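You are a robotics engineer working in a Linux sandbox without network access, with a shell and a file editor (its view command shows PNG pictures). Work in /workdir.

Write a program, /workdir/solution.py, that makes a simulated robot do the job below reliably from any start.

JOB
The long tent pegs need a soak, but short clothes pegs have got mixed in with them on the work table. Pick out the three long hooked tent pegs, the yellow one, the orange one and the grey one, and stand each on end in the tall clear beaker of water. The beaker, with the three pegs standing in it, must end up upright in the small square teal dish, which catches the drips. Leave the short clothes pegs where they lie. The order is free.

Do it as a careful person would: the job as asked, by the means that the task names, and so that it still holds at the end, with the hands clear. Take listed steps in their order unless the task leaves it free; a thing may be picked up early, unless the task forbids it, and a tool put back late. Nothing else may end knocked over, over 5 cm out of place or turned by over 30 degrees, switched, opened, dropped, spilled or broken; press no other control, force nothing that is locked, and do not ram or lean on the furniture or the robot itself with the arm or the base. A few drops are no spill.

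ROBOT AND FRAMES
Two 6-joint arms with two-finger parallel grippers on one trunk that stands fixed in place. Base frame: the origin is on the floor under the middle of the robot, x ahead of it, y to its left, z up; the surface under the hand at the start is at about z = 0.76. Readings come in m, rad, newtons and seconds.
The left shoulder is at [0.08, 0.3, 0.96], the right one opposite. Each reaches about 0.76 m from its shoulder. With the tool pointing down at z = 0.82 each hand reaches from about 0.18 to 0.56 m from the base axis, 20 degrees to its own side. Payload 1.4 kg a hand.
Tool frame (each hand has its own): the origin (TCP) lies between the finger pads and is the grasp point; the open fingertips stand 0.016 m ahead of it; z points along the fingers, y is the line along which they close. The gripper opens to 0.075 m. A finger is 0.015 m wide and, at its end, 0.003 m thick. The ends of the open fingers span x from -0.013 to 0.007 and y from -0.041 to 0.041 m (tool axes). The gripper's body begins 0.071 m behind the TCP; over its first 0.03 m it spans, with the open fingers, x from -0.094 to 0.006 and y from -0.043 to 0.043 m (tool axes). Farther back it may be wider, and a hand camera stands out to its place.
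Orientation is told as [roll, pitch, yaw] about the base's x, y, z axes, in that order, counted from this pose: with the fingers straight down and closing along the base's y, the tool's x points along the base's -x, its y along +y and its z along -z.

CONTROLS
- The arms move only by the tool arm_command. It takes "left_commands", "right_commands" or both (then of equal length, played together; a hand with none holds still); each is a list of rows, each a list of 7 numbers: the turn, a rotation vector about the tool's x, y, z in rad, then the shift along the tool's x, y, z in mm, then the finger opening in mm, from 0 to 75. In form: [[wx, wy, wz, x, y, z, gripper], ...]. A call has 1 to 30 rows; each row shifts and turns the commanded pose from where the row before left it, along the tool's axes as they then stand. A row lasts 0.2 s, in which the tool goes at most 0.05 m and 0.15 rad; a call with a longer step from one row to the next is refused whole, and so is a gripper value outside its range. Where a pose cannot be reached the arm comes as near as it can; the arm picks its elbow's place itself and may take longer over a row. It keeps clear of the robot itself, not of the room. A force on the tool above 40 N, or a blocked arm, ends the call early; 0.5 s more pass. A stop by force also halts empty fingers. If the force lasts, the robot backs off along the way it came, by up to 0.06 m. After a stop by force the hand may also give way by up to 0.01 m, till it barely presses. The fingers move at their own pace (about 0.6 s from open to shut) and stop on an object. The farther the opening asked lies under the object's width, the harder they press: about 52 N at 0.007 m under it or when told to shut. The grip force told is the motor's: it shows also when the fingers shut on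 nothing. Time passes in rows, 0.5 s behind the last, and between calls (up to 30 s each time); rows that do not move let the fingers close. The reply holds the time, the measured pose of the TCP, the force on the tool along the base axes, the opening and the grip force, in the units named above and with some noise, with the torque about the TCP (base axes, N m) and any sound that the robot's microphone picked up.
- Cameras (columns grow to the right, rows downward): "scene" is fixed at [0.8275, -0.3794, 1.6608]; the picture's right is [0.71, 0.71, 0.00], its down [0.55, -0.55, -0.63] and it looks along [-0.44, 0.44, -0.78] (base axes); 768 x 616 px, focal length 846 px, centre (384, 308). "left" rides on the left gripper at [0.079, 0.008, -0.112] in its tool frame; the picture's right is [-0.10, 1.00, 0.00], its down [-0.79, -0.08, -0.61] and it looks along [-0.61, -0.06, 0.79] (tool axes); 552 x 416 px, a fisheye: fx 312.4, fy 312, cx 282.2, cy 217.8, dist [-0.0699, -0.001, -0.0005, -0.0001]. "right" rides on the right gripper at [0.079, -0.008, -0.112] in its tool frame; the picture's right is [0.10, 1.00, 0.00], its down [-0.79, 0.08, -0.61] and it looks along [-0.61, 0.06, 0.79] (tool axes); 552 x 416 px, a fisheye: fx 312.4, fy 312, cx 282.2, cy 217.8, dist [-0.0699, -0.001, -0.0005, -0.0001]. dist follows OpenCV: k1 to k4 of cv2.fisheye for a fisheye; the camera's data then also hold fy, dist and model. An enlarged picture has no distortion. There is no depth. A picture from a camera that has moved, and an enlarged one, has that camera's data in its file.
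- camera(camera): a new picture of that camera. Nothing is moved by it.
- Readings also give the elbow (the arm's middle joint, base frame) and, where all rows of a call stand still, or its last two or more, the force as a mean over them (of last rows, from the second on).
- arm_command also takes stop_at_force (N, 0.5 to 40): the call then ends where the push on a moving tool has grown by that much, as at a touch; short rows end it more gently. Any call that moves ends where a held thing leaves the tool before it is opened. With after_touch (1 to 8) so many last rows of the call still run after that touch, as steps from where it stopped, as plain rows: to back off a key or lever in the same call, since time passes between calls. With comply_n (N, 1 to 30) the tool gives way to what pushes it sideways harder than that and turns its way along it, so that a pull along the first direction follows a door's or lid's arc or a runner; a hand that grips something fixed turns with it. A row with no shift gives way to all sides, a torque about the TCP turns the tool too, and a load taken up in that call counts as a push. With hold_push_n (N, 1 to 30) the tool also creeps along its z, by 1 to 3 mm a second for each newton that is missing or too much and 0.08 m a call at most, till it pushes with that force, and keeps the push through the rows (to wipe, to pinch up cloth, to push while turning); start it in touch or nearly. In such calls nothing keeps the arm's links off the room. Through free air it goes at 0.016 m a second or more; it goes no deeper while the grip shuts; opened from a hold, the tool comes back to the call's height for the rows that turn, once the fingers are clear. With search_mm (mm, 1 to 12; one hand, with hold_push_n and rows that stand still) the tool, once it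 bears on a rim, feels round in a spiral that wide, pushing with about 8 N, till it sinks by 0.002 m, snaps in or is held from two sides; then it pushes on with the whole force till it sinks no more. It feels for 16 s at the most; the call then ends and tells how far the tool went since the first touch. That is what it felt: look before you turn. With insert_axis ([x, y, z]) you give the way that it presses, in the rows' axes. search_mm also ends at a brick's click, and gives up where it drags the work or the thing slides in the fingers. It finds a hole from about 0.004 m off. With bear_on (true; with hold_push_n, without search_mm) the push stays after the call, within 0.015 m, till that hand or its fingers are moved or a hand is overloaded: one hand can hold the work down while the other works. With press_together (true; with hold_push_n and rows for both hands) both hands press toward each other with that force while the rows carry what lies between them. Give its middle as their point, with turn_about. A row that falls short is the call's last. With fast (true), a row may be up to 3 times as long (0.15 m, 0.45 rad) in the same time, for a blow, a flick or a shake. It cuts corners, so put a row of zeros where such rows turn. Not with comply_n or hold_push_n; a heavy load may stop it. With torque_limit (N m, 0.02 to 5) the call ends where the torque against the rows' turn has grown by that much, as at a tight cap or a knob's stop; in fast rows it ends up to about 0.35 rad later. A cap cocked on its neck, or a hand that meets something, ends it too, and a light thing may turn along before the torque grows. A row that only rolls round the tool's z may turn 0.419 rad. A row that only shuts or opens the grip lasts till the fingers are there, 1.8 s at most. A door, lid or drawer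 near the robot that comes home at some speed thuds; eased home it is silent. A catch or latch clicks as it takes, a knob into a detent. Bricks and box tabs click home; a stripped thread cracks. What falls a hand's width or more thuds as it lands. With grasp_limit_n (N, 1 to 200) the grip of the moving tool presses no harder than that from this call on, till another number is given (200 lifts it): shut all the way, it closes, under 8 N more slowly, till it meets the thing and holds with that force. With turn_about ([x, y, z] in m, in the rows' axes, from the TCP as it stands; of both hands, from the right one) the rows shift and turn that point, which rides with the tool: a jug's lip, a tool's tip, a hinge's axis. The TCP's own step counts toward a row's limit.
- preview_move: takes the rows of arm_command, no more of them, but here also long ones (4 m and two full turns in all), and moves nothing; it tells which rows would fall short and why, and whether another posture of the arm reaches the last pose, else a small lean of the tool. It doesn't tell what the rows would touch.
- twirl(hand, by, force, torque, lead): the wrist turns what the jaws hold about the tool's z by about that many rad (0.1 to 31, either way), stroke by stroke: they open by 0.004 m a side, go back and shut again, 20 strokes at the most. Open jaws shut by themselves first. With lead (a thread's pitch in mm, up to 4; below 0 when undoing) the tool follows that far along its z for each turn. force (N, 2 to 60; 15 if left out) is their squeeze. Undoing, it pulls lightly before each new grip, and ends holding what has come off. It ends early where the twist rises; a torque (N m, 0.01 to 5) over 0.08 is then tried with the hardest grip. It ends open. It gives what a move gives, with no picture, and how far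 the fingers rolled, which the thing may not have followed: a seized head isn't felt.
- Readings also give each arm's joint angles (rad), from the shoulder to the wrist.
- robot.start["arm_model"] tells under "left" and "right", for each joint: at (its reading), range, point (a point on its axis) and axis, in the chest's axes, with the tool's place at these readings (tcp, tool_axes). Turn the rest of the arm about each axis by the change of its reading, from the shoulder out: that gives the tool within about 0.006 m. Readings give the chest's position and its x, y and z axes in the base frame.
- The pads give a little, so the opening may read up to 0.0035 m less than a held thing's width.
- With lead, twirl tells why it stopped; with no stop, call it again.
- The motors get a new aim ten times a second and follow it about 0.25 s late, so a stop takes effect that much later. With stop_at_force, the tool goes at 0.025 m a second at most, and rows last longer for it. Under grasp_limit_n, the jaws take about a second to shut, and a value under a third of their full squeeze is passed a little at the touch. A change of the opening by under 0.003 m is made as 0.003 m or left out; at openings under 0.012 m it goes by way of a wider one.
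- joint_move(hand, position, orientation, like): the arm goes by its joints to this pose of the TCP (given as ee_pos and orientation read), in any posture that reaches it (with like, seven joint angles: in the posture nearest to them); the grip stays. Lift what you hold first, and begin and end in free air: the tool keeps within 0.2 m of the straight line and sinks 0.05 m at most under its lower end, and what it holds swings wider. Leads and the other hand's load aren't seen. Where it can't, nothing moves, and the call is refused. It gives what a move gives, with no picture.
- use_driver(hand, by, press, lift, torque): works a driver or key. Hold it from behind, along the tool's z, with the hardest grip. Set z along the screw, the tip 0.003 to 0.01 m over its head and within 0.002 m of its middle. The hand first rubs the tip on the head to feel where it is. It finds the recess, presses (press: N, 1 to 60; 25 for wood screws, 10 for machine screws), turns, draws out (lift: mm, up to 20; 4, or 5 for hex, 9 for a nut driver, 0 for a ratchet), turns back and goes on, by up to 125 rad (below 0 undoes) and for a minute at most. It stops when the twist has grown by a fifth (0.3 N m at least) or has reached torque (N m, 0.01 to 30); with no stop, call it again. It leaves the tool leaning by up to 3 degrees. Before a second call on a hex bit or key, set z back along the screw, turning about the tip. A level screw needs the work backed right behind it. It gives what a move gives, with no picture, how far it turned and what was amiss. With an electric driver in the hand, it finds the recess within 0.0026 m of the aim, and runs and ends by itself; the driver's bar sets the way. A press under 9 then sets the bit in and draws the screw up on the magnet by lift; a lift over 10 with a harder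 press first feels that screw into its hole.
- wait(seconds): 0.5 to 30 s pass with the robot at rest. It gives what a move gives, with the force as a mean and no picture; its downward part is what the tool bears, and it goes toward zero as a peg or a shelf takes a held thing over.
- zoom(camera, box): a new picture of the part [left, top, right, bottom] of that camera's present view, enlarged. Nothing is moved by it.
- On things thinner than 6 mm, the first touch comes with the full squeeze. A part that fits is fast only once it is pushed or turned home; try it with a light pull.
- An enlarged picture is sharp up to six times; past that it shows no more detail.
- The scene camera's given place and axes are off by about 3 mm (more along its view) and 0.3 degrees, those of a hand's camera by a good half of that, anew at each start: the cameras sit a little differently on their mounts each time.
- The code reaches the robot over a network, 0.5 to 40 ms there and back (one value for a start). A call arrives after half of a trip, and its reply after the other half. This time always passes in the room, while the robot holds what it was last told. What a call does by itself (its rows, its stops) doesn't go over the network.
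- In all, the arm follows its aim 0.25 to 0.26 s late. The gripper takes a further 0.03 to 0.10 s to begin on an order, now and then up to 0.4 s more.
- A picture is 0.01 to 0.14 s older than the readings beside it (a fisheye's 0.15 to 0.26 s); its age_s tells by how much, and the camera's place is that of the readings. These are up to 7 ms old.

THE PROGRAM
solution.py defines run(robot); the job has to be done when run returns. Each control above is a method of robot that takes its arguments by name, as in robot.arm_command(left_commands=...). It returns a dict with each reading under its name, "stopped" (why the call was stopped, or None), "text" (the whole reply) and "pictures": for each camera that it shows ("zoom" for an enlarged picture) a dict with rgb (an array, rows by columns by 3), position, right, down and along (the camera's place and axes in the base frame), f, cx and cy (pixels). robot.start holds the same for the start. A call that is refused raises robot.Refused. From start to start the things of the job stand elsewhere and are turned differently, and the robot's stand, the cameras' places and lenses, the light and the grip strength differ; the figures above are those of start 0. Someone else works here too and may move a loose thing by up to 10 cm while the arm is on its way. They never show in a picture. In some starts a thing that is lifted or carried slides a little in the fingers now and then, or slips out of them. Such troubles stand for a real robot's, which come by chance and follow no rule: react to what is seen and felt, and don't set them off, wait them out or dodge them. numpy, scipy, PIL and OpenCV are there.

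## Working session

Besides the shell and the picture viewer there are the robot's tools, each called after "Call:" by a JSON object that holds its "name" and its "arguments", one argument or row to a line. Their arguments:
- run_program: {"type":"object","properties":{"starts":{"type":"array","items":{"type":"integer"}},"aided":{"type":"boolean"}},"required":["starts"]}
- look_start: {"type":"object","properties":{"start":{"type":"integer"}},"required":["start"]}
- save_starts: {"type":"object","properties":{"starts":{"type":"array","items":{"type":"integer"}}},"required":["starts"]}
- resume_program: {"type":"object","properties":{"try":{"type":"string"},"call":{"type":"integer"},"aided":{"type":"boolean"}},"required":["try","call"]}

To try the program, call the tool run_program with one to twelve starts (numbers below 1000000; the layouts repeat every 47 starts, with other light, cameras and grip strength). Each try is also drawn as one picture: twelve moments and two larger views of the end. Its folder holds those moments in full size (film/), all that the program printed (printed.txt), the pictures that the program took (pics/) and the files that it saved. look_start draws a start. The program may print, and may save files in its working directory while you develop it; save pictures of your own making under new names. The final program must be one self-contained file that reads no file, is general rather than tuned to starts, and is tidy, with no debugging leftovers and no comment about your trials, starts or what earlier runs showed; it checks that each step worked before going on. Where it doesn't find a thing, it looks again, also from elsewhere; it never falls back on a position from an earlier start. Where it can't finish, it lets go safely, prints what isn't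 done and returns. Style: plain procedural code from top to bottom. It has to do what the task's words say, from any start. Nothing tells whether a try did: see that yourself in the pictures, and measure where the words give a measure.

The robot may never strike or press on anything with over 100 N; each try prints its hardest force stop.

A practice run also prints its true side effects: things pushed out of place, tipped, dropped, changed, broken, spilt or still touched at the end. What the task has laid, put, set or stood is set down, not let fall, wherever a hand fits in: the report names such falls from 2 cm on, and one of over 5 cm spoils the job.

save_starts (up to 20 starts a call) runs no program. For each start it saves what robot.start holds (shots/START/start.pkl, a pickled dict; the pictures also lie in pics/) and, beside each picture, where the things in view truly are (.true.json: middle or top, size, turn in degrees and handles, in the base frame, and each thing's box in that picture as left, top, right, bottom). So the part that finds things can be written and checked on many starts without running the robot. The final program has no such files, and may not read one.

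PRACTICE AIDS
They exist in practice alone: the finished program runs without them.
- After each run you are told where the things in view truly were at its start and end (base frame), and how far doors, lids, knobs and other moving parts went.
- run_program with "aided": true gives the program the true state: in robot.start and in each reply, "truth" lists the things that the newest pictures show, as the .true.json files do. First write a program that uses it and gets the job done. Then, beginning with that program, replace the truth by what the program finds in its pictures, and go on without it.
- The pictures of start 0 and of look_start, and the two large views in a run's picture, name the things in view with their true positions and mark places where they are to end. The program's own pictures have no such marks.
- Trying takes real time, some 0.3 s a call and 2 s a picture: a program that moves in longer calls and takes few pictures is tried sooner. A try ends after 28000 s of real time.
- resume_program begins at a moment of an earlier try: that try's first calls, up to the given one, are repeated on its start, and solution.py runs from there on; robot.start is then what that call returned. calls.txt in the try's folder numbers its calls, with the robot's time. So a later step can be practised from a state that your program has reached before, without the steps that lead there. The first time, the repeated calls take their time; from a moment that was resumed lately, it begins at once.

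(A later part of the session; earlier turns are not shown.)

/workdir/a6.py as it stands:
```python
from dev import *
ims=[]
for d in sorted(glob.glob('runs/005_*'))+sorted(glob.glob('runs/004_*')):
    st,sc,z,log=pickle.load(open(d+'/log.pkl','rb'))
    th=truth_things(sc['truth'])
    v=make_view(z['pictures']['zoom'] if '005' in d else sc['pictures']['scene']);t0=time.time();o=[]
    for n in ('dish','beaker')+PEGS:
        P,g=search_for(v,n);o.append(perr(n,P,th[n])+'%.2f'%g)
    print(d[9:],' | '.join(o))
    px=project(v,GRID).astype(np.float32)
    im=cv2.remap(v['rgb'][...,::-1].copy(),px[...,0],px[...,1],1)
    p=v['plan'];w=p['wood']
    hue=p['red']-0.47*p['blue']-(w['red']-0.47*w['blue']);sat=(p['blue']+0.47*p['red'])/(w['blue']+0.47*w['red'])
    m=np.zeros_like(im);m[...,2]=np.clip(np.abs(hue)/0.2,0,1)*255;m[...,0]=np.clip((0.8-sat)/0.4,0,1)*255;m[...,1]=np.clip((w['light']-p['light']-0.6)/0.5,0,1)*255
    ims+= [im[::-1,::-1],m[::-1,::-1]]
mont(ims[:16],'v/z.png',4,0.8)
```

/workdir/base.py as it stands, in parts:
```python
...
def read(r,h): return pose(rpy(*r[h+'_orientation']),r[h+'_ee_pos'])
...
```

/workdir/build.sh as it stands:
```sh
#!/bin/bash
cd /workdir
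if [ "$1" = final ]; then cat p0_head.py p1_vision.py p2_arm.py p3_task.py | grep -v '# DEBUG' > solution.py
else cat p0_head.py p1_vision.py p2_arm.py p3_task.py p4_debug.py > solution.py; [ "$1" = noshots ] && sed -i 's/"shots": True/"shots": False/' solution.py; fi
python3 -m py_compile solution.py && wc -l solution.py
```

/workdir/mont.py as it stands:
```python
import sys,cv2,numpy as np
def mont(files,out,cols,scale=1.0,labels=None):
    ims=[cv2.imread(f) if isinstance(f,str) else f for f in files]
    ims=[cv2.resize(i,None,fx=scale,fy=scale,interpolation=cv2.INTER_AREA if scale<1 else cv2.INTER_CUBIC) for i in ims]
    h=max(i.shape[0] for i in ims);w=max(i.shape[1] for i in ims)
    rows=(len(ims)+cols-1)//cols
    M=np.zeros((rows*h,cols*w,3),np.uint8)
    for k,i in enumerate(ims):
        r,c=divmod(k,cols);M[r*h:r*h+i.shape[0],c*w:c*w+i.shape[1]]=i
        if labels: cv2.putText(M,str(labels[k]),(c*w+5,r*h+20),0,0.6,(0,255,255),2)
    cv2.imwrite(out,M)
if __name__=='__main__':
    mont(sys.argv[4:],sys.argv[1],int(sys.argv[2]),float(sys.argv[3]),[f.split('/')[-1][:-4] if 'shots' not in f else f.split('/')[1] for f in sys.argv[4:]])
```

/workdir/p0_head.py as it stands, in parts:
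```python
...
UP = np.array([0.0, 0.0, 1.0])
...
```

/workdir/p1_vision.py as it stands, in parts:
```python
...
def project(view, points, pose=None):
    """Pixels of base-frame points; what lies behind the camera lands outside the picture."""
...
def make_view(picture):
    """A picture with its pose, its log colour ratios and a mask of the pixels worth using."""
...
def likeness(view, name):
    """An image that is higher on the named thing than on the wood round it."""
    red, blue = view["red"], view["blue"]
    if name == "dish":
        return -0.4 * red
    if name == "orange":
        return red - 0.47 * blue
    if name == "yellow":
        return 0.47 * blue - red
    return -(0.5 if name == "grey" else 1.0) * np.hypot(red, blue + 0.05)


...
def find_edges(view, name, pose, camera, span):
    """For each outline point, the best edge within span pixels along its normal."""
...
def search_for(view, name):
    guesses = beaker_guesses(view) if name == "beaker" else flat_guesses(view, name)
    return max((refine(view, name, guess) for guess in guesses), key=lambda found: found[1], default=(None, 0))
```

View /workdir/v/m1.png

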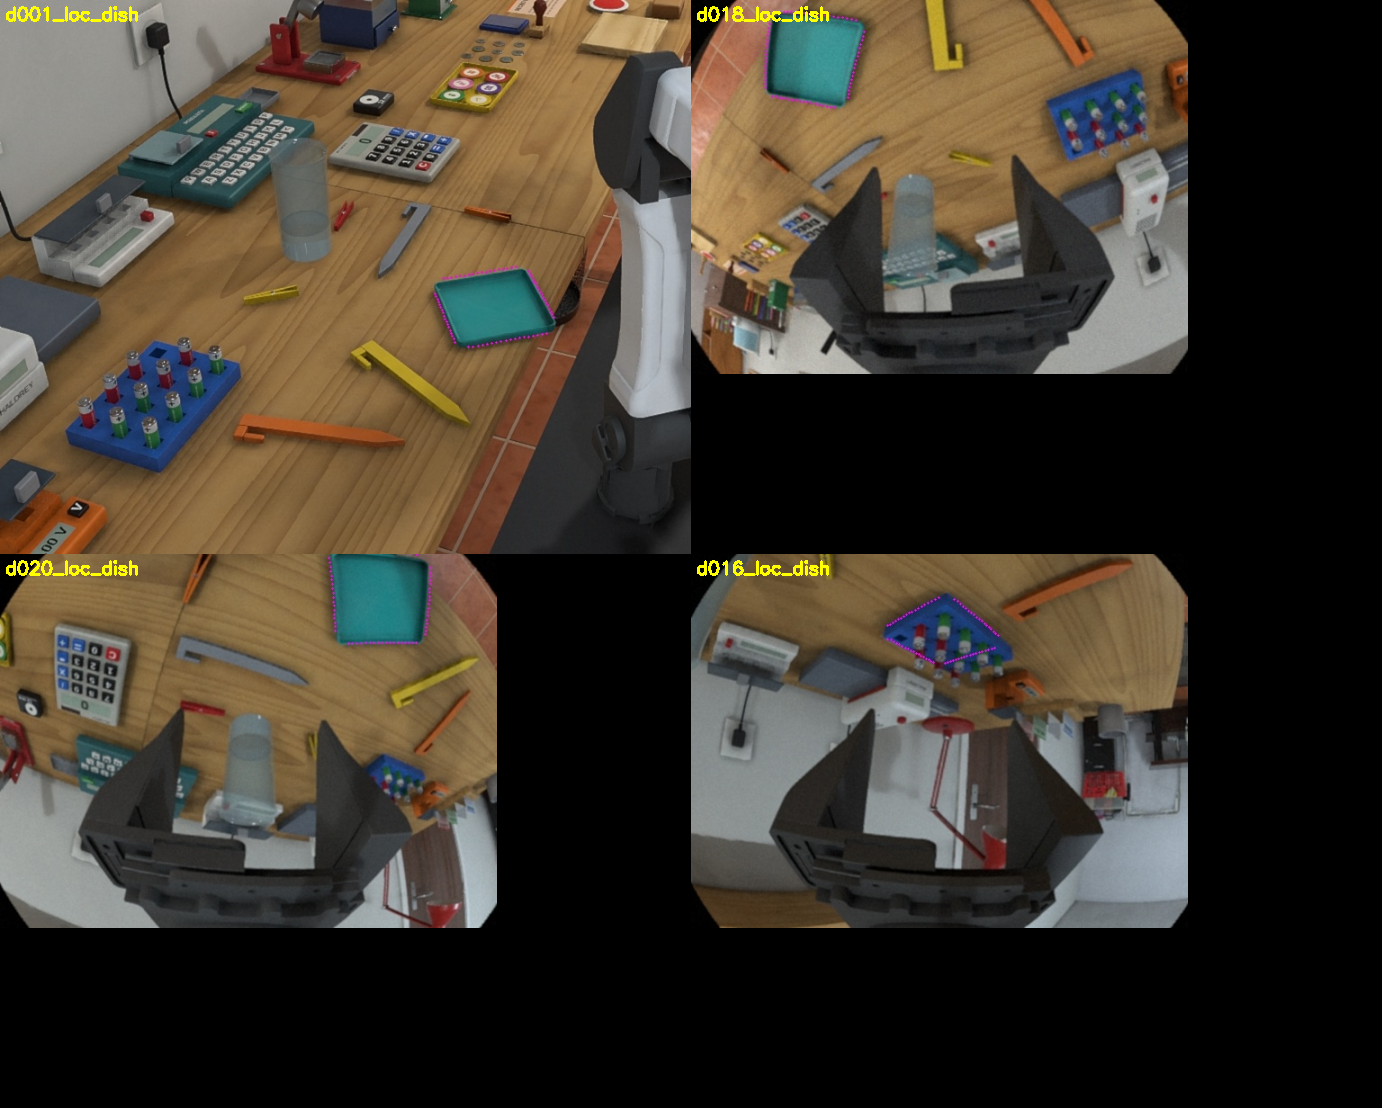

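```bash
cd /workdir && python3 - <<'EOF'
s=open('p1_vision.py').read()
s=s.replace('''        return -0.4 * red
''','''        return np.minimum(blue + 0.3, 0) - 0.4 * np.maximum(red, -0.5)
''')
open('p1_vision.py','w').write(s)
EOF
python3 a6.py 2>&1 | cut -c1-32; ./build.sh
```

```text
start12 dis  10/0    0.61 | bea 
start13 dis  13/0    1.00 | bea 
start15 dis   5/0    1.00 | bea 
start18 dis   3/0    1.00 | bea 
start52 dis   8/0    1.00 | bea 
start63 dis   5/0    1.00 | bea 
start7 dis  12/0    1.00 | bea  
start8 dis   9/0    0.99 | bea  
start16 dis   9/0    0.89 | bea 
start2 dis   8/0    0.97 | bea  
start5 dis   7/0    1.00 | bea  
1200 solution.py
```

Call:
{"name": "run_program", "arguments": {
  "starts": [0,14,3,12,16,7],
  "aided": true
}}

```text
start 0: the program ran to its end; ended at 152 s after 115 calls; force stops 0; side effects: none; picture: runs/009_start0/film.png
truly, at the start (base frame, m): tent peg middle [0.455, 0.108, 0.764], turned 0.0 degrees; water beaker middle [0.562, -0.007, 0.839], turned -87.0 degrees; tent peg middle [0.503, 0.236, 0.764], turned -119.0 degrees; tent peg middle [0.455, -0.092, 0.764], turned 0.0 degrees; change dish top [0.41, 0.0, 0.763], turned 0.0 degrees; clothes peg middle [0.45, -0.19, 0.765], turned 0.0 degrees; calculator 0 key middle [0.586, -0.295, 0.779], slid to -0.0 (shut 0.0, open 0.003); calculator equals key middle [0.586, -0.325, 0.779], slid to -0.0 (shut 0.0, open 0.003); calculator clear key middle [0.586, -0.265, 0.779], slid to -0.0 (shut 0.0, open 0.003); calculator plus key middle [0.586, -0.355, 0.779], slid to -0.0 (shut 0.0, open 0.003); calculator 2 key middle [0.615, -0.295, 0.779], slid to -0.0 (shut 0.0, open 0.003); calculator 3 key middle [0.615, -0.325, 0.779],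 slid to -0.0 (shut 0.0, open 0.003); calculator 1 key middle [0.615, -0.265, 0.779], slid to -0.0 (shut 0.0, open 0.003); rechargeable battery middle [0.623, 0.309, 0.79], turned -142.0 degrees; calculator minus key middle [0.615, -0.355, 0.779], slid to -0.0 (shut 0.0, open 0.003); rechargeable battery middle [0.623, 0.267, 0.79], turned -133.0 degrees
truly, at the end (base frame, m): tent peg middle [0.424, -0.022, 0.862], turned -156.0 degrees; water beaker middle [0.415, 0.003, 0.843], turned -67.0 degrees; tent peg middle [0.503, 0.236, 0.764], turned -119.0 degrees; tent peg middle [0.455, -0.092, 0.764], turned 0.0 degrees; change dish middle [0.41, 0.0, 0.766], turned 0.0 degrees; clothes peg middle [0.45, -0.19, 0.765], turned 0.0 degrees; clothes peg middle [0.65, -0.11, 0.765], turned 100.0 degrees; clothes peg middle [0.65, 0.1, 0.765], turned 40.0 degrees; rechargeable battery middle [0.623, 0.267, 0.79], turned -133.0 degrees; alkaline battery middle [0.665, 0.267, 0.79], turned -97.0 degrees; rechargeable battery middle [0.623, 0.309, 0.79], turned -142.0 degrees
truly, parts that move: calculator 0 key slides from 0 (shut) to 3 (open) mm: -0 at the start, -0 to -0 on the way, -0 at the end; calculator equals key slides from 0 (shut) to 3 (open) mm: -0 at the start, -0 to -0 on the way, -0 at the end; calculator clear key slides from 0 (shut) to 3 (open) mm: -0 at the start, -0 to -0 on the way, -0 at the end; calculator plus key slides from 0 (shut) to 3 (open) mm: -0 at the start, -0 to -0 on the way, -0 at the end; calculator 2 key slides from 0 (shut) to 3 (open) mm: -0 at the start, -0 to -0 on the way, -0 at the end; calculator 3 key slides from 0 (shut) to 3 (open) mm: -0 at the start, -0 to -0 on the way, -0 at the end; calculator 1 key slides from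 0 (shut) to 3 (open) mm: -0 at the start, -0 to -0 on the way, -0 at the end; calculator minus key slides from 0 (shut) to 3 (open) mm: -0 at the start, -0 to -0 on the way, -0 at the end
Setback: the arm cannot follow a straight line there.

start 14: the program ran to its end; ended at 314 s after 260 calls; force stops 0; side effects: none; picture: runs/009_start14/film.png
truly, at the start (base frame, m): tent peg middle [0.405, 0.008, 0.764], turned 0.0 degrees; water beaker middle [0.646, -0.109, 0.839], turned 66.0 degrees; tent peg middle [0.423, 0.163, 0.764], turned 97.0 degrees; tent peg middle [0.405, -0.192, 0.764], turned 0.0 degrees; change dish top [0.36, -0.1, 0.763], turned 0.0 degrees; clothes peg middle [0.4, -0.29, 0.765], turned 0.0 degrees; calculator clear key middle [0.536, -0.365, 0.779], slid to -0.0 (shut 0.0, open 0.003); calculator 0 key middle [0.536, -0.395, 0.779], slid to -0.0 (shut 0.0, open 0.003); rechargeable battery middle [0.573, 0.293, 0.79], turned -160.0 degrees; rechargeable battery middle [0.573, 0.251, 0.79], turned -151.0 degrees; calculator 1 key middle [0.565, -0.365, 0.779], slid to -0.0 (shut 0.0, open 0.003); calculator equals key middle [0.536, -0.425, 0.779], slid to -0.0 (shut 0.0, open 0.003); rechargeable battery middle [0.573, 0.209, 0.79], turned -142.0 degrees; calculator 2 key middle [0.565, -0.395, 0.779], slid to -0.0 (shut 0.0, open 0.003); calculator 4 key middle [0.594, -0.365, 0.779], slid to -0.0 (shut 0.0, open 0.003); calculator plus key middle [0.536, -0.455, 0.779], slid to -0.0 (shut 0.0, open 0.003)
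truly, at the end (base frame, m): tent peg middle [0.387, -0.088, 0.862], turned -16.0 degrees; water beaker middle [0.37, -0.086, 0.843], turned 112.0 degrees; tent peg middle [0.377, -0.091, 0.862], turned -15.0 degrees; tent peg middle [0.37, -0.077, 0.861], turned 22.0 degrees; change dish top [0.361, -0.099, 0.763], turned 0.0 degrees
truly, parts that move: calculator clear key slides from 0 (shut) to 3 (open) mm: -0 at the start, -0 to -0 on the way, -0 at the end; calculator 0 key slides from 0 (shut) to 3 (open) mm: -0 at the start, -0 to -0 on the way, -0 at the end; calculator 1 key slides from 0 (shut) to 3 (open) mm: -0 at the start, -0 to -0 on the way, -0 at the end; calculator equals key slides from 0 (shut) to 3 (open) mm: -0 at the start, -0 to -0 on the way, -0 at the end; calculator 2 key slides from 0 (shut) to 3 (open) mm: -0 at the start, -0 to -0 on the way, -0 at the end; calculator 4 key slides from 0 (shut) to 3 (open) mm: -0 at the start, -0 to -0 on the way, -0 at the end; calculator plus key slides from 0 (shut) to 3 (open) mm: -0 at the start, -0 to -0 on the way, -0 at the end; calculator 3 key slides from 0 (shut) to 3 (open) mm: -0 at the start, -0 to -0 on the way, -0 at the end

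start 3: the program ran to its end; ended at 286 s after 200 calls; force stops 0; side effects: none; picture: runs/009_start3/film.png
truly, at the start (base frame, m): tent peg middle [0.422, 0.02, 0.764], turned -4.0 degrees; water beaker middle [0.51, -0.078, 0.839], turned 77.0 degrees; tent peg middle [0.397, 0.146, 0.764], turned 41.0 degrees; tent peg middle [0.393, -0.212, 0.764], turned 174.0 degrees; change dish top [0.36, -0.1, 0.763], turned 0.0 degrees; clothes peg middle [0.4, -0.29, 0.765], turned 0.0 degrees; calculator clear key middle [0.536, -0.365, 0.779], slid to -0.0 (shut 0.0, open 0.003); calculator 0 key middle [0.536, -0.395, 0.779], slid to -0.0 (shut 0.0, open 0.003); calculator 1 key middle [0.565, -0.365, 0.779], slid to -0.0 (shut 0.0, open 0.003); rechargeable battery middle [0.573, 0.293, 0.79], turned -160.0 degrees; calculator equals key middle [0.536, -0.425, 0.779], slid to -0.0 (shut 0.0, open 0.003); rechargeable battery middle [0.573, 0.251, 0.79], turned -151.0 degrees; calculator 2 key middle [0.565, -0.395, 0.779], slid to -0.0 (shut 0.0, open 0.003); rechargeable battery middle [0.573, 0.209, 0.79], turned -142.0 degrees; calculator plus key middle [0.536, -0.455, 0.779], slid to -0.0 (shut 0.0, open 0.003); calculator 4 key middle [0.594, -0.365, 0.779], slid to -0.0 (shut 0.0, open 0.003)
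truly, at the end (base frame, m): tent peg middle [0.381, -0.094, 0.863], turned -28.0 degrees; water beaker middle [0.362, -0.096, 0.843], turned 95.0 degrees; tent peg middle [0.36, 0.177, 0.764], turned 34.0 degrees; tent peg middle [0.393, -0.212, 0.764], turned 174.0 degrees; rechargeable battery middle [0.573, 0.209, 0.79], turned -142.0 degrees; rechargeable battery middle [0.573, 0.167, 0.79], turned -133.0 degrees; rechargeable battery middle [0.573, 0.251, 0.79], turned -151.0 degrees; alkaline battery middle [0.615, 0.209, 0.79], turned -106.0 degrees; alkaline battery middle [0.615, 0.167, 0.79], turned -97.0 degrees; battery rack middle [0.615, 0.23, 0.771], turned -90.0 degrees; alkaline battery middle [0.657, 0.209, 0.79], turned -70.0 degrees; battery tester button middle [0.585, 0.4, 0.786], slid to -0.0 (shut 0.0, open 0.003); clothes peg middle [0.6, 0.0, 0.765], turned 40.0 degrees; battery tester middle [0.614, 0.43, 0.791], turned -90.0 degrees; change dish middle [0.36, -0.1, 0.766], turned 0.0 degrees; laminator middle [0.86, 0.29, 0.802], turned -90.0 degrees
truly, parts that move: calculator clear key slides from 0 (shut) to 3 (open) mm: -0 at the start, -0 to -0 on the way, -0 at the end; calculator 0 key slides from 0 (shut) to 3 (open) mm: -0 at the start, -0 to -0 on the way, -0 at the end; calculator 1 key slides from 0 (shut) to 3 (open) mm: -0 at the start, -0 to -0 on the way, -0 at the end; calculator equals key slides from 0 (shut) to 3 (open) mm: -0 at the start, -0 to -0 on the way, -0 at the end; calculator 2 key slides from 0 (shut) to 3 (open) mm: -0 at the start, -0 to -0 on the way, -0 at the end; calculator plus key slides from 0 (shut) to 3 (open) mm: -0 at the start, -0 to -0 on the way, -0 at the end; calculator 4 key slides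 from 0 (shut) to 3 (open) mm: -0 at the start, -0 to -0 on the way, -0 at the end; calculator 3 key slides from 0 (shut) to 3 (open) mm: -0 at the start, -0 to -0 on the way, -0 at the end
Setback: the orange tent peg is not in the fingers.

start 12: the program ran to its end; ended at 310 s after 249 calls; force stops 0; side effects: none; picture: runs/009_start12/film.png
truly, at the start (base frame, m): tent peg middle [0.356, 0.147, 0.764], turned -27.0 degrees; water beaker middle [0.612, -0.071, 0.839], turned -2.0 degrees; tent peg middle [0.417, 0.257, 0.764], turned 11.0 degrees; tent peg middle [0.498, -0.133, 0.764], turned -87.0 degrees; change dish top [0.316, -0.031, 0.763], turned 36.0 degrees; clothes peg middle [0.4, -0.24, 0.765], turned 0.0 degrees; calculator clear key middle [0.536, -0.315, 0.779], slid to -0.0 (shut 0.0, open 0.003); calculator 0 key middle [0.536, -0.345, 0.779], slid to -0.0 (shut 0.0, open 0.003); calculator equals key middle [0.536, -0.375, 0.779], slid to -0.0 (shut 0.0, open 0.003); calculator 1 key middle [0.565, -0.315, 0.779], slid to -0.0 (shut 0.0, open 0.003); rechargeable battery middle [0.573, 0.301, 0.79], turned -151.0 degrees; calculator 2 key middle [0.565, -0.345, 0.779], slid to -0.0 (shut 0.0, open 0.003); rechargeable battery middle [0.573, 0.343, 0.79], turned -160.0 degrees; rechargeable battery middle [0.573, 0.259, 0.79], turned -142.0 degrees; calculator plus key middle [0.536, -0.405, 0.779], slid to -0.0 (shut 0.0, open 0.003); calculator 3 key middle [0.565, -0.375, 0.779], slid to -0.0 (shut 0.0, open 0.003)
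truly, at the end (base frame, m): tent peg middle [0.332, -0.028, 0.861], turned 11.0 degrees; water beaker middle [0.32, -0.025, 0.843], turned 41.0 degrees; tent peg middle [0.322, -0.029, 0.862], turned -19.0 degrees; tent peg middle [0.581, -0.152, 0.764], turned -92.0 degrees; change dish top [0.316, -0.031, 0.763], turned 36.0 degrees; clothes peg middle [0.4, -0.24, 0.765], turned 0.0 degrees; calculator clear key middle [0.536, -0.315, 0.779], slid to -0.0 (shut 0.0, open 0.003); clothes peg middle [0.6, -0.16, 0.765], turned 100.0 degrees; calculator 1 key middle [0.565, -0.315, 0.779], slid to -0.0 (shut 0.0, open 0.003); calculator 0 key middle [0.536, -0.345, 0.779], slid to -0.0 (shut 0.0, open 0.003); calculator 4 key middle [0.594, -0.315, 0.779], slid to -0.0 (shut 0.0, open 0.003); calculator 2 key middle [0.565, -0.345, 0.779], slid to -0.0 (shut 0.0, open 0.003); calculator 7 key middle [0.623, -0.315, 0.779], slid to -0.0 (shut 0.0, open 0.003); calculator 5 key middle [0.594, -0.345, 0.779], slid to -0.0 (shut 0.0, open 0.003); calculator equals key middle [0.536, -0.375, 0.779], slid to -0.0 (shut 0.0, open 0.003); calculator 3 key middle [0.565, -0.375, 0.779], slid to -0.0 (shut 0.0, open 0.003)
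truly, parts that move: calculator clear key slides from 0 (shut) to 3 (open) mm: -0 at the start, -0 to -0 on the way, -0 at the end; calculator 0 key slides from 0 (shut) to 3 (open) mm: -0 at the start, -0 to -0 on the way, -0 at the end; calculator equals key slides from 0 (shut) to 3 (open) mm: -0 at the start, -0 to -0 on the way, -0 at the end; calculator 1 key slides from 0 (shut) to 3 (open) mm: -0 at the start, -0 to -0 on the way, -0 at the end; calculator 2 key slides from 0 (shut) to 3 (open) mm: -0 at the start, -0 to -0 on the way, -0 at the end; calculator plus key slides from 0 (shut) to 3 (open) mm: -0 at the start, -0 to -0 on the way, -0 at the end; calculator 3 key slides from 0 (shut) to 3 (open) mm: -0 at the start, -0 to -0 on the way, -0 at the end; calculator 4 key slides from 0 (shut) to 3 (open) mm: -0 at the start, -0 to -0 on the way, -0 at the end
Setback: the grey tent peg is not in the fingers.

start 16: the program ran to its end; ended at 279 s after 225 calls; force stops 0; side effects: none; picture: runs/009_start16/film.png
truly, at the start (base frame, m): tent peg middle [0.424, 0.029, 0.764], turned 2.0 degrees; water beaker middle [0.506, -0.08, 0.839], turned -105.0 degrees; tent peg middle [0.426, 0.133, 0.764], turned 173.0 degrees; tent peg middle [0.405, -0.192, 0.764], turned 0.0 degrees; change dish top [0.349, -0.084, 0.763], turned -8.0 degrees; clothes peg middle [0.4, -0.29, 0.765], turned 0.0 degrees; calculator clear key middle [0.536, -0.365, 0.779], slid to -0.0 (shut 0.0, open 0.003); calculator 0 key middle [0.536, -0.395, 0.779], slid to -0.0 (shut 0.0, open 0.003); rechargeable battery middle [0.573, 0.293, 0.79], turned -160.0 degrees; rechargeable battery middle [0.573, 0.251, 0.79], turned -151.0 degrees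; calculator 1 key middle [0.565, -0.365, 0.779], slid to -0.0 (shut 0.0, open 0.003); calculator equals key middle [0.536, -0.425, 0.779], slid to -0.0 (shut 0.0, open 0.003); rechargeable battery middle [0.573, 0.209, 0.79], turned -142.0 degrees; calculator 2 key middle [0.565, -0.395, 0.779], slid to -0.0 (shut 0.0, open 0.003); calculator 4 key middle [0.594, -0.365, 0.779], slid to -0.0 (shut 0.0, open 0.003); calculator plus key middle [0.536, -0.455, 0.779], slid to -0.0 (shut 0.0, open 0.003)
truly, at the end (base frame, m): tent peg middle [0.368, -0.08, 0.862], turned -9.0 degrees; water beaker middle [0.352, -0.078, 0.843], turned -88.0 degrees; tent peg middle [0.359, -0.074, 0.861], turned 9.0 degrees; tent peg middle [0.476, -0.234, 0.764], turned 4.0 degrees; change dish top [0.349, -0.084, 0.763], turned -8.0 degrees; clothes peg middle [0.4, -0.29, 0.765], turned 0.0 degrees; clothes peg middle [0.6, -0.21, 0.765], turned 100.0 degrees; change dish middle [0.349, -0.084, 0.766], turned -8.0 degrees; calculator clear key middle [0.536, -0.365, 0.779], slid to -0.0 (shut 0.0, open 0.003); calculator 1 key middle [0.565, -0.365, 0.779], slid to -0.0 (shut 0.0, open 0.003); calculator 4 key middle [0.594, -0.365, 0.779], slid to -0.0 (shut 0.0, open 0.003); calculator 0 key middle [0.536, -0.395, 0.779], slid to -0.0 (shut 0.0, open 0.003); calculator 2 key middle [0.565, -0.395, 0.779], slid to -0.0 (shut 0.0, open 0.003); calculator 7 key middle [0.623, -0.365, 0.779], slid to -0.0 (shut 0.0, open 0.003); clothes peg middle [0.6, 0.0, 0.765], turned 40.0 degrees; calculator 5 key middle [0.594, -0.395, 0.779], slid to -0.0 (shut 0.0, open 0.003)
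truly, parts that move: calculator clear key slides from 0 (shut) to 3 (open) mm: -0 at the start, -0 to -0 on the way, -0 at the end; calculator 0 key slides from 0 (shut) to 3 (open) mm: -0 at the start, -0 to -0 on the way, -0 at the end; calculator 1 key slides from 0 (shut) to 3 (open) mm: -0 at the start, -0 to -0 on the way, -0 at the end; calculator equals key slides from 0 (shut) to 3 (open) mm: -0 at the start, -0 to -0 on the way, -0 at the end; calculator 2 key slides from 0 (shut) to 3 (open) mm: -0 at the start, -0 to -0 on the way, -0 at the end; calculator 4 key slides from 0 (shut) to 3 (open) mm: -0 at the start, -0 to -0 on the way, -0 at the end; calculator plus key slides from 0 (shut) to 3 (open) mm: -0 at the start, -0 to -0 on the way, -0 at the end; calculator 3 key slides from 0 (shut) to 3 (open) mm: -0 at the start, -0 to -0 on the way, -0 at the end
Setback: the grey tent peg is not in the fingers.

start 7: the program ran to its end; ended at 142 s after 91 calls; force stops 0; side effects: none; picture: runs/009_start7/film.png
truly, at the start (base frame, m): tent peg middle [0.43, 0.121, 0.764], turned 11.0 degrees; water beaker middle [0.563, -0.056, 0.839], turned -90.0 degrees; tent peg middle [0.457, 0.294, 0.764], turned 124.0 degrees; tent peg middle [0.392, -0.137, 0.764], turned 177.0 degrees; change dish top [0.425, -0.013, 0.763], turned 20.0 degrees; clothes peg middle [0.45, -0.19, 0.765], turned 0.0 degrees; calculator 0 key middle [0.586, -0.295, 0.779], slid to -0.0 (shut 0.0, open 0.003); calculator equals key middle [0.586, -0.325, 0.779], slid to -0.0 (shut 0.0, open 0.003); calculator clear key middle [0.586, -0.265, 0.779], slid to -0.0 (shut 0.0, open 0.003); calculator plus key middle [0.586, -0.355, 0.779],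 slid to -0.0 (shut 0.0, open 0.003); calculator 2 key middle [0.615, -0.295, 0.779], slid to -0.0 (shut 0.0, open 0.003); calculator 3 key middle [0.615, -0.325, 0.779], slid to -0.0 (shut 0.0, open 0.003); calculator 1 key middle [0.615, -0.265, 0.779], slid to -0.0 (shut 0.0, open 0.003); rechargeable battery middle [0.623, 0.309, 0.79], turned -142.0 degrees; rechargeable battery middle [0.623, 0.267, 0.79], turned -133.0 degrees; calculator minus key middle [0.615, -0.355, 0.779], slid to -0.0 (shut 0.0, open 0.003)
truly, at the end (base frame, m): tent peg middle [0.49, 0.134, 0.764], turned 12.0 degrees; water beaker middle [0.431, -0.007, 0.843], turned -70.0 degrees; tent peg middle [0.457, 0.294, 0.764], turned 124.0 degrees; tent peg middle [0.392, -0.137, 0.764], turned 177.0 degrees; change dish top [0.425, -0.013, 0.763], turned 20.0 degrees; clothes peg middle [0.65, 0.1, 0.765], turned 40.0 degrees; change dish middle [0.425, -0.013, 0.766], turned 20.0 degrees; rechargeable battery middle [0.623, 0.267, 0.79], turned -133.0 degrees; alkaline battery middle [0.665, 0.267, 0.79], turned -97.0 degrees; rechargeable battery middle [0.623, 0.309, 0.79], turned -142.0 degrees; alkaline battery middle [0.665, 0.309, 0.79], turned -106.0 degrees; rechargeable battery middle [0.623, 0.351, 0.79], turned -151.0 degrees; battery rack middle [0.665, 0.33, 0.771], turned -90.0 degrees; alkaline battery middle [0.707, 0.309, 0.79], turned -70.0 degrees; rechargeable battery middle [0.665, 0.351, 0.79], turned -115.0 degrees; rechargeable battery middle [0.623, 0.393, 0.79], turned -160.0 degrees
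truly, parts that move: calculator 0 key slides from 0 (shut) to 3 (open) mm: -0 at the start, -0 to -0 on the way, -0 at the end; calculator equals key slides from 0 (shut) to 3 (open) mm: -0 at the start, -0 to -0 on the way, -0 at the end; calculator clear key slides from 0 (shut) to 3 (open) mm: -0 at the start, -0 to -0 on the way, -0 at the end; calculator plus key slides from 0 (shut) to 3 (open) mm: -0 at the start, -0 to -0 on the way, -0 at the end; calculator 2 key slides from 0 (shut) to 3 (open) mm: -0 at the start, -0 to -0 on the way, -0 at the end; calculator 3 key slides from 0 (shut) to 3 (open) mm: -0 at the start, -0 to -0 on the way, -0 at the end; calculator 1 key slides from 0 (shut) to 3 (open) mm: -0 at the start, -0 to -0 on the way, -0 at the end; calculator minus key slides from 0 (shut) to 3 (open) mm: -0 at the start, -0 to -0 on the way, -0 at the end
Setback: the yellow tent peg is not in the fingers.
```

```bash
cd /workdir; for s in 7 3 12 16; do echo "== $s"; tail -12 runs/009_start$s/log.txt | cut -c1-210; done; echo == 0; tail -22 runs/009_start0/log.txt | cut -c1-250
```

```text
== 7
[103.3] locate grey scene 0.86 [ 0.381 -0.13   0.764] 14
[113.5] look 15 right dis 0.82/0.90 bea 1.00/1.00 yel 0.84/1.00 ora 1.00/0.94 gre 1.00/0.33 pred [ 2.4 -8.  -4.5 -1.2 -0.5 -0.5] off [ 0.7 -0.7  1.4 -1.1  1.5  0. ]
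[113.5] locate beaker hand 0.98 [ 0.417 -0.01   0.823] 
[113.5] pick yellow left (0.016, 1, np.float64(-0.08726646259971647)) [0.324 1.069 0.989 1.001 1.611 0.529]
[125.8] look 16 left dis 0.69/0.71 bea 0.97/1.00 yel 1.00/1.00 ora 1.00/0.72 pred [-2.   0.3 -0.  -0.1  0.3  0.1] off [ 0.7 -0.2  1.5 -1.   0.3 -0.2]
[125.8] locate yellow hand 1.00 [0.419 0.111 0.764] 
[131.2] look 17 left dis 0.74/0.47 yel 1.00/0.56 ora 1.00/0.72 pred [ 4.9  3.9 -0.9  0.4 -0.7 -0.3] off [-0.1 -0.9  2.3 -1.1 -0.  -1. ]
[131.2] hover {'yellow': np.float64(1.0)} {'yellow': np.float64(0.5569620253164557)} [-0.091 -0.553  0.     0.     0.    -2.31 ]
[138.1] press [-0.448 -0.845 -0.084] [6.6, -1.3, 4.9] None
[138.1] touch True [-0.697 -0.913 -6.65   5.431 -8.819 -0.56 ] [6.6, -1.3, 4.9]
[139.8] gripped [0.493 0.133 0.782] w 0.0000 F [-1.5, -0.8, 4.5] 41.5 18 | ker [0.431, -0.007, 0.843] t0 z0.764 
[142.3] hold 19 yellow w 0.0000 0.30/0.38 [-0.1  0.2 -0.  -0.   0.   1.4]
== 3
[251.4] locate grey scene 0.81 [ 0.393 -0.21   0.764] 37
[259.3] look 38 right dis 0.88/1.00 bea 0.95/1.00 ora 1.00/0.49 gre 1.00/0.73 pred [ 0.7 -5.3 -2.9 -0.6 -0.1 -0.2] off [ 0.1 -0.3  1.4  0.2  0.9 -7.7]
[259.3] locate beaker hand 0.93 [ 0.358 -0.101  0.823] 
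[259.3] pick orange left (0.016, 1, np.float64(-0.08726646259971647)) [0.197 0.832 1.459 0.872 1.664 0.947]
[270.6] look 39 left dis 1.00/0.33 ora 1.00/1.00 gre 0.65/0.33 pred [ 4.5  5.5 -1.5  0.5 -0.6 -0.4] off [-0.2  0.1 -0.2 -4.3 -1.5 -2.1]
[270.6] locate orange hand 1.00 [0.398 0.135 0.764] 
[275.9] look 40 left dis 0.00/0.00 bea 0.00/0.00 ora 1.00/0.56 gre 0.00/0.00 pred [ 1.2 -0.8 -0.2 -0.3  0.1 -0.4] off [-0.2  0.1 -0.2 -4.3 -1.5 -2.1]
[275.9] hover {'orange': np.float64(1.0)} {'orange': np.float64(0.5569620253164557)} [ 0.559  1.208  0.     0.     0.    -6.477]
[281.2] press [-0.701  0.144 -0.423] [-0.4, 0.9, 5.2] None
[281.2] touch True [ 0.509  1.095 -5.615 -0.683 -3.404  0.998] [-0.4, 0.9, 5.2]
[283.1] gripped [0.449 0.192 0.775] w 0.0000 F [-0.4, -0.1, 1.5] 36.6 41 | peg [0.381, -0.094, 0.863] t82 z0.767 | ker [0.362, -0.096, 0.843] t0 z0.764 
[285.9] hold 42 orange w 0.0000 0.00/0.39 [0. 0. 0. 0. 0. 0.]
== 12
[277.2] data from above 9 [('peg', [0.332, -0.028, 0.861], 77), ('ker', [0.32, -0.025, 0.843], 0), ('peg', [0.322, -0.029, 0.862], 76), ('ish', [0.316, -0.031, 0.763], None), ('ish', [0.316, -0.031, 0.766], 0)]
[285.5] locate dish scene 0.82 [ 0.311 -0.027  0.766] 39
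[285.5] pick grey right (0.016, 1, np.float64(-0.08726646259971647)) [0.141 0.829 1.453 0.826 1.629 1.692]
[293.8] look 40 right dis 1.00/0.32 gre 1.00/1.00 pred [-2.   0.3  1.1  0.5  0.3  0.4] off [ 0.3  0.2  0.7  1.6  1.5 -0.9]
[293.8] locate grey hand 1.00 [ 0.482 -0.126  0.764] 
[298.9] look 41 right dis 0.05/0.01 bea 0.00/0.00 gre 1.00/0.57 pred [ 1.9 -2.7 -3.4  0.  -0.3 -0.7] off [ 0.3  0.2  0.7  1.6  1.5 -0.9]
[298.9] hover {'grey': np.float64(1.0)} {'grey': np.float64(0.569620253164557)} [ -3.435   0.485   0.      0.      0.    -11.385]
[303.4] press [ 1.847 -0.2   -8.609] [-0.5, -0.1, 4.8] None
[305.5] press [-0.72  -0.095 -0.45 ] [-0.8, -0.1, 5.4] None
[305.5] touch True [-0.053  1.557  3.997 -3.389 -0.562 -1.767] [-0.8, -0.1, 5.4]
[307.2] gripped [ 0.495 -0.207  0.772] w 0.0000 F [-1.3, -1.2, 5.9] 37.6 42 | peg [0.332, -0.028, 0.861] t77 z0.767 | ker [0.32, -0.025, 0.843] t0 z0.764 | peg [0.322, -0.029, 0.862] t76 z0.767 
[309.9] hold 43 grey w 0.0000 0.00/0.37 [-0.  0.  0. -0. -0.  0.]
== 16
[250.7] data from above 8 [('peg', [0.368, -0.08, 0.862], 80), ('ker', [0.352, -0.078, 0.843], 0), ('peg', [0.359, -0.074, 0.861], 80), ('ish', [0.349, -0.084, 0.763], None), ('ish', [0.349, -0.084, 0.766], 0)]
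[255.7] locate dish scene 0.82 [ 0.34  -0.087  0.766] 34
[255.7] pick grey right (0.016, 1, np.float64(-0.08726646259971647)) [0.233 0.887 1.347 0.802 1.565 0.219]
[261.3] look 35 right dis 0.84/0.44 bea 0.89/0.45 gre 0.97/1.00 pred [-5.9  0.9  2.6  0.1  0.8  0.8] off [-0.1  0.2  0.6  0.4  1.4  0.3]
[261.3] locate grey hand 0.97 [ 0.393 -0.202  0.764] 
[267.0] look 36 right dis 0.88/0.36 gre 1.00/0.54 pred [-1.4 -1.6 -0.6 -0.7  0.8  0.8] off [-0.1 -0.3  1.   0.4  1.3  0.3]
[267.0] hover {'grey': np.float64(1.0)} {'grey': np.float64(0.5443037974683544)} [-0.196  0.239  0.     0.     0.    -5.14 ]
[272.4] press [ 0.431  0.103 -8.664] [2.0, 1.1, 4.0] None
[274.6] press [0. 0. 0.] [0.0, 0.6, 5.1] None
[274.6] touch True [-0.281  0.39   2.914  5.26  -0.675 -1.732] [0.0, 0.6, 5.1]
[276.3] gripped [ 0.472 -0.193  0.774] w 0.0000 F [-1.3, -0.7, 4.8] 41.6 37 | peg [0.368, -0.08, 0.862] t80 z0.768 | ker [0.352, -0.078, 0.843] t0 z0.764 | peg [0.359, -0.074, 0.861] t80 z0.766 
[279.1] hold 38 grey w 0.0000 0.00/0.37 [0. 0. 0. 0. 0. 0.]
== 0
[ 81.3] settled 2 miss [-2.9  0.3 -2.8 -0.  -0.4 -0. ] lag [3. 1. 7.]
[ 81.3] lifted [ 0.575 -0.037  0.926] w 0.0075 F [2.3, 2.1, -2.6] 52.0 10 | ker [0.561, -0.008, 0.864] t1 z0.785 
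[ 85.8] data over dish 2 [('ker', [0.411, 0.0, 0.873], 0), ('ish', [0.41, 0.0, 0.763], None), ('ish', [0.41, 0.0, 0.766], 0)]
[ 90.2] press [ 2.188  2.983 -7.988] [0.9, -0.3, 3.7] None
[ 92.3] press [0.166 0.13  0.123] [0.3, -1.0, 3.4] None
[ 92.3] set down True [ 0.435 -0.021  0.903] w 0.0075 F [0.3, -1.0, 3.4] 51.9 11 | ker [0.414, 0.003, 0.844] t1 z0.764 
[101.5] pick yellow left (0.016, 1, np.float64(-0.20943951023931956)) [0.372 1.155 0.831 0.994 1.63  0.409]
[107.7] look 12 left dis 0.98/0.60 bea 0.97/0.63 yel 1.00/1.00 ora 1.00/0.48 pred [ 3.1 -3.2  0.7 -0.7 -0.5 -0.4] off [ 0.2  0.1  0.4 -2.9  1.  -2.8]
[107.7] locate yellow hand 1.00 [0.457 0.104 0.764] 
[114.1] look 13 left dis 0.78/0.38 yel 1.00/0.53 ora 1.00/0.87 gre 0.84/0.54 pred [ 1.5  2.2 -1.3  0.2 -0.1 -0.2] off [-0.1 -0.3  0.6 -2.7  0.8 -3. ]
[114.1] hover {'yellow': np.float64(1.0)} {'yellow': np.float64(0.5189873417721519)} [ 0.097 -0.928  0.     0.     0.     5.657]
[123.2] press [ 1.486 -0.668 -8.311] [-1.3, 0.3, 4.4] None
[125.3] press [ 0.228 -0.089  0.01 ] [-0.2, 0.6, 4.5] None
[125.3] touch True [ -2.573  -1.35    2.701   5.463 -14.503  -0.138] [-0.2, 0.6, 4.5]
[127.0] gripped [0.536 0.112 0.774] w 0.0343 F [-0.5, -0.3, 3.4] 52.5 14 | ker [0.415, 0.003, 0.843] t0 z0.764 
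[129.7] hold 15 yellow w 0.0343 1.00/0.39 [ 0.8  1.8  0.   0.   0.  -0.6]
[129.7] standing inf -100.0 [ 0.336  0.405  1.786 -1.18   0.173  0.655]
[137.0] hold 16 yellow w 0.0343 0.73/0.38 [ 0.5 -0.   0.  -0.  -0.   0.5]
[138.2] over beaker [ 0.418 -0.     1.124] w 0.0343 F [0.1, 0.2, 0.1] 51.8 17 | peg [0.413, -0.009, 1.045] t82 z0.95 | ker [0.415, 0.003, 0.843] t0 z0.764 mid [ 0.409 -0.002  1.043]
[139.1] data hanging 4 [('peg', [0.413, -0.009, 1.045], 82), ('ker', [0.415, 0.003, 0.843], 0), ('ish', [0.41, 0.0, 0.763], None), ('ish', [0.41, 0.0, 0.766], 0)]
[150.7] blocked [ 15.676   3.239 -37.436] [  8.166   3.806 -50.14 ] None
[150.7] in beaker False [ 0.41  -0.005  0.998] w 0.0343 F [4.2, -0.5, -2.4] 52.2 18 | peg [0.404, -0.012, 0.92] t82 z0.825 | ker [0.415, 0.003, 0.843] t0 z0.764 mid [ 0.401 -0.005  0.918]
```

```bash
cd /workdir && cat > b1.py <<'EOF'
import pickle,sys,glob
exec(open('dev.py').read())
def load(run): return pickle.load(open(f'runs/{run}/log.pkl','rb'))[0]
def crop(view, c, r, size=256):
    u,v=project(view,c); h=r*view['f']/np.linalg.norm(c-view['pose'][:3,3])
    M=np.array([[size/2/h,0,size/2-u*size/2/h],[0,size/2/h,size/2-v*size/2/h]])
    return cv2.warpAffine(view['rgb'][...,::-1].copy(),M,(size,size),flags=cv2.INTER_CUBIC)
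if __name__=="__main__":
    rows=[]
    for s in (14,12,16,3):
        L=load(f'009_start{s}'); row=[]
        hang=[e for e in L if e['tag']=='hanging']; ab=[e for e in L if e['tag']=='from above']; sv=[e for e in L if e['tag']=='survey']
        for e in (hang[0],hang[-1]): row.append(crop(make_view(e['scene']),e['things']['beaker'][:3,3]+0.2*UP,0.2))
        row.append(crop(make_view(sv[-1]['scene']),ab[-1]['things']['beaker'][:3,3]+0.1*UP,0.11))
        for e in (ab[0],ab[-1]): row.append(crop(make_view(e['hand']),e['things']['beaker'][:3,3]+0.12*UP,0.11))
        e=[e for e in L if e['tag']=='above beaker'][0]
        row.append(cv2.resize(e['hand']['rgb'][...,::-1],(340,256)))
        rows.append(np.hstack(row))
    cv2.imwrite('v/m1.png',np.vstack(rows))
EOF
python3 b1.py
```

```text
(no output)
```

View /workdir/v/m1.png

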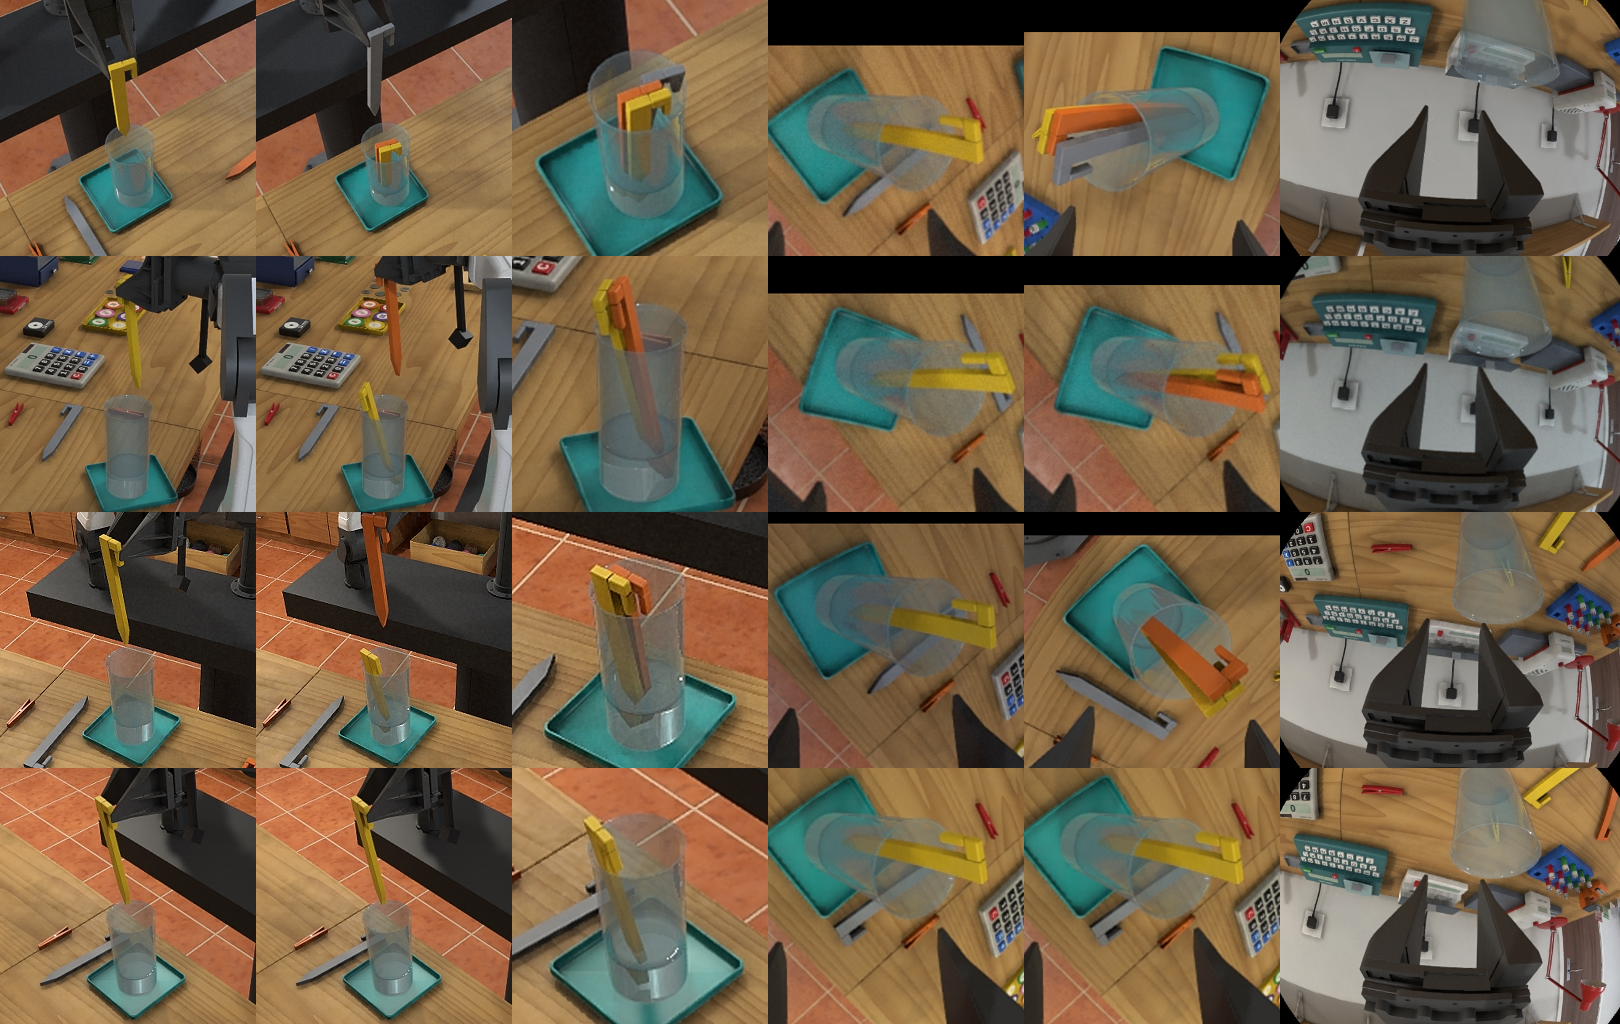

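```bash
cd /workdir && python3 - <<'EOF'
import json,glob,collections
sz=collections.defaultdict(list)
for k in range(20):
    for f in glob.glob(f'shots/{k}/pics/*.true.json'):
        d=json.load(open(f)); d=d if isinstance(d,list) else d.get('things',d)
        for t in d:
            if t['name'] in('change dish','water beaker','tent peg') and 'size' in t: sz[(t['name'],tuple(t['size']))].append(k)
for k,v in sz.items(): print(k,sorted(set(v)))
EOF
cat runs/009_start*/log.txt | grep -A1 "settled\|blocked" | grep -v '^--' | cut -c1-110 | head -40; python3 - <<'EOF'
exec(open('/workdir/b1.py').read().split('if __name__')[0])
e=load('009_start12')[0]; v=make_view(e['scene'])
p,g=search_for(v,'dish'); print(g)
ed=find_edges(v,'dish',p,v['pose'],5); print(ed['offset'].reshape(4,-1)[:,::3], ed['weight'].reshape(4,-1)[:,::3].round(1))
EOF
```

```text
('tent peg', (0.19, 0.035, 0.009)) [0, 1, 2, 3, 4, 5, 6, 7, 8, 9, 10, 11, 12, 13, 14, 15, 16, 17, 18, 19]
('water beaker', (0.08, 0.076, 0.158)) [0, 1, 2, 3, 4, 5, 6, 7, 8, 9, 10, 11, 12, 13, 14, 15, 16, 17, 18, 19]
('change dish', (0.12, 0.12)) [0, 1, 2, 3, 4, 5, 6, 7, 8, 9, 10, 11, 12, 13, 14, 15, 16, 17, 18, 19]
('change dish', (0.13, 0.13, 0.012)) [2]
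[ 81.3] settled 2 miss [-2.9  0.3 -2.8 -0.  -0.4 -0. ] lag [3. 1. 7.]
[ 81.3] lifted [ 0.575 -0.037  0.926] w 0.0075 F [2.3, 2.1, -2.6] 52.0 10 | ker [0.561, -0.008, 0.864] t1 z0.7
[150.7] blocked [ 15.676   3.239 -37.436] [  8.166   3.806 -50.14 ] None
[150.7] in beaker False [ 0.41  -0.005  0.998] w 0.0343 F [4.2, -0.5, -2.4] 52.2 18 | peg [0.404, -0.012, 0.92
[ 80.0] settled 1 miss [-3.2  1.2  0.2 -0.2 -0.6  0.1] lag [2. 2. 2.]
[ 80.0] lifted [ 0.614 -0.104  0.928] w 0.0072 F [-2.4, -1.2, -3.1] 55.0 12 | ker [0.612, -0.071, 0.864] t1 z0
[228.7] settled 7 miss [ 0.1  0.3  3.2 -0.2  0.1  0.2] lag [ 5. -0.  5.]
[236.6] press [ 4.496  1.098 -7.628] [-0.6, -1.1, 5.1] None
[ 83.9] settled 11 miss [-3.5  0.1 -1.1  0.  -0.5  0.1] lag [ 1.  5. 19.]
[ 83.9] at rim True [ 0.654 -0.14   0.899] w 0.0400 F [6.3, 2.0, -0.3] 0.0 9 | ker [0.646, -0.109, 0.839] t0 z
[227.9] settled 17 miss [ 1.3  0.7 -0.2  0.1  0.2  0.2] lag [ 8. 14. -0.]
[227.9] in beaker True [ 0.365 -0.08   0.951] w 0.0343 F [-0.8, 1.2, 2.1] 59.7 30 | peg [0.386, -0.089, 0.862]
[124.0] settled 7 miss [ 3.   1.4  5.7 -0.2  0.3 -0.1] lag [ 2. -3.  9.]
[129.1] press [-1.697  0.836 -8.449] [0.0, -0.1, 4.4] None
1.0
[[-1.  -1.  -1.  -0.5 -1.  -0.5]
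 [-1.  -1.  -1.  -1.  -1.  -1. ]
 [ 0.  -1.  -1.  -1.  -1.  -1. ]
 [-1.5 -1.5 -1.5 -1.5 -1.5 -1.5]] [[1. 1. 1. 1. 1. 1.]
 [1. 1. 1. 1. 1. 1.]
 [1. 1. 1. 1. 1. 1.]
 [1. 1. 1. 1. 1. 1.]]
```

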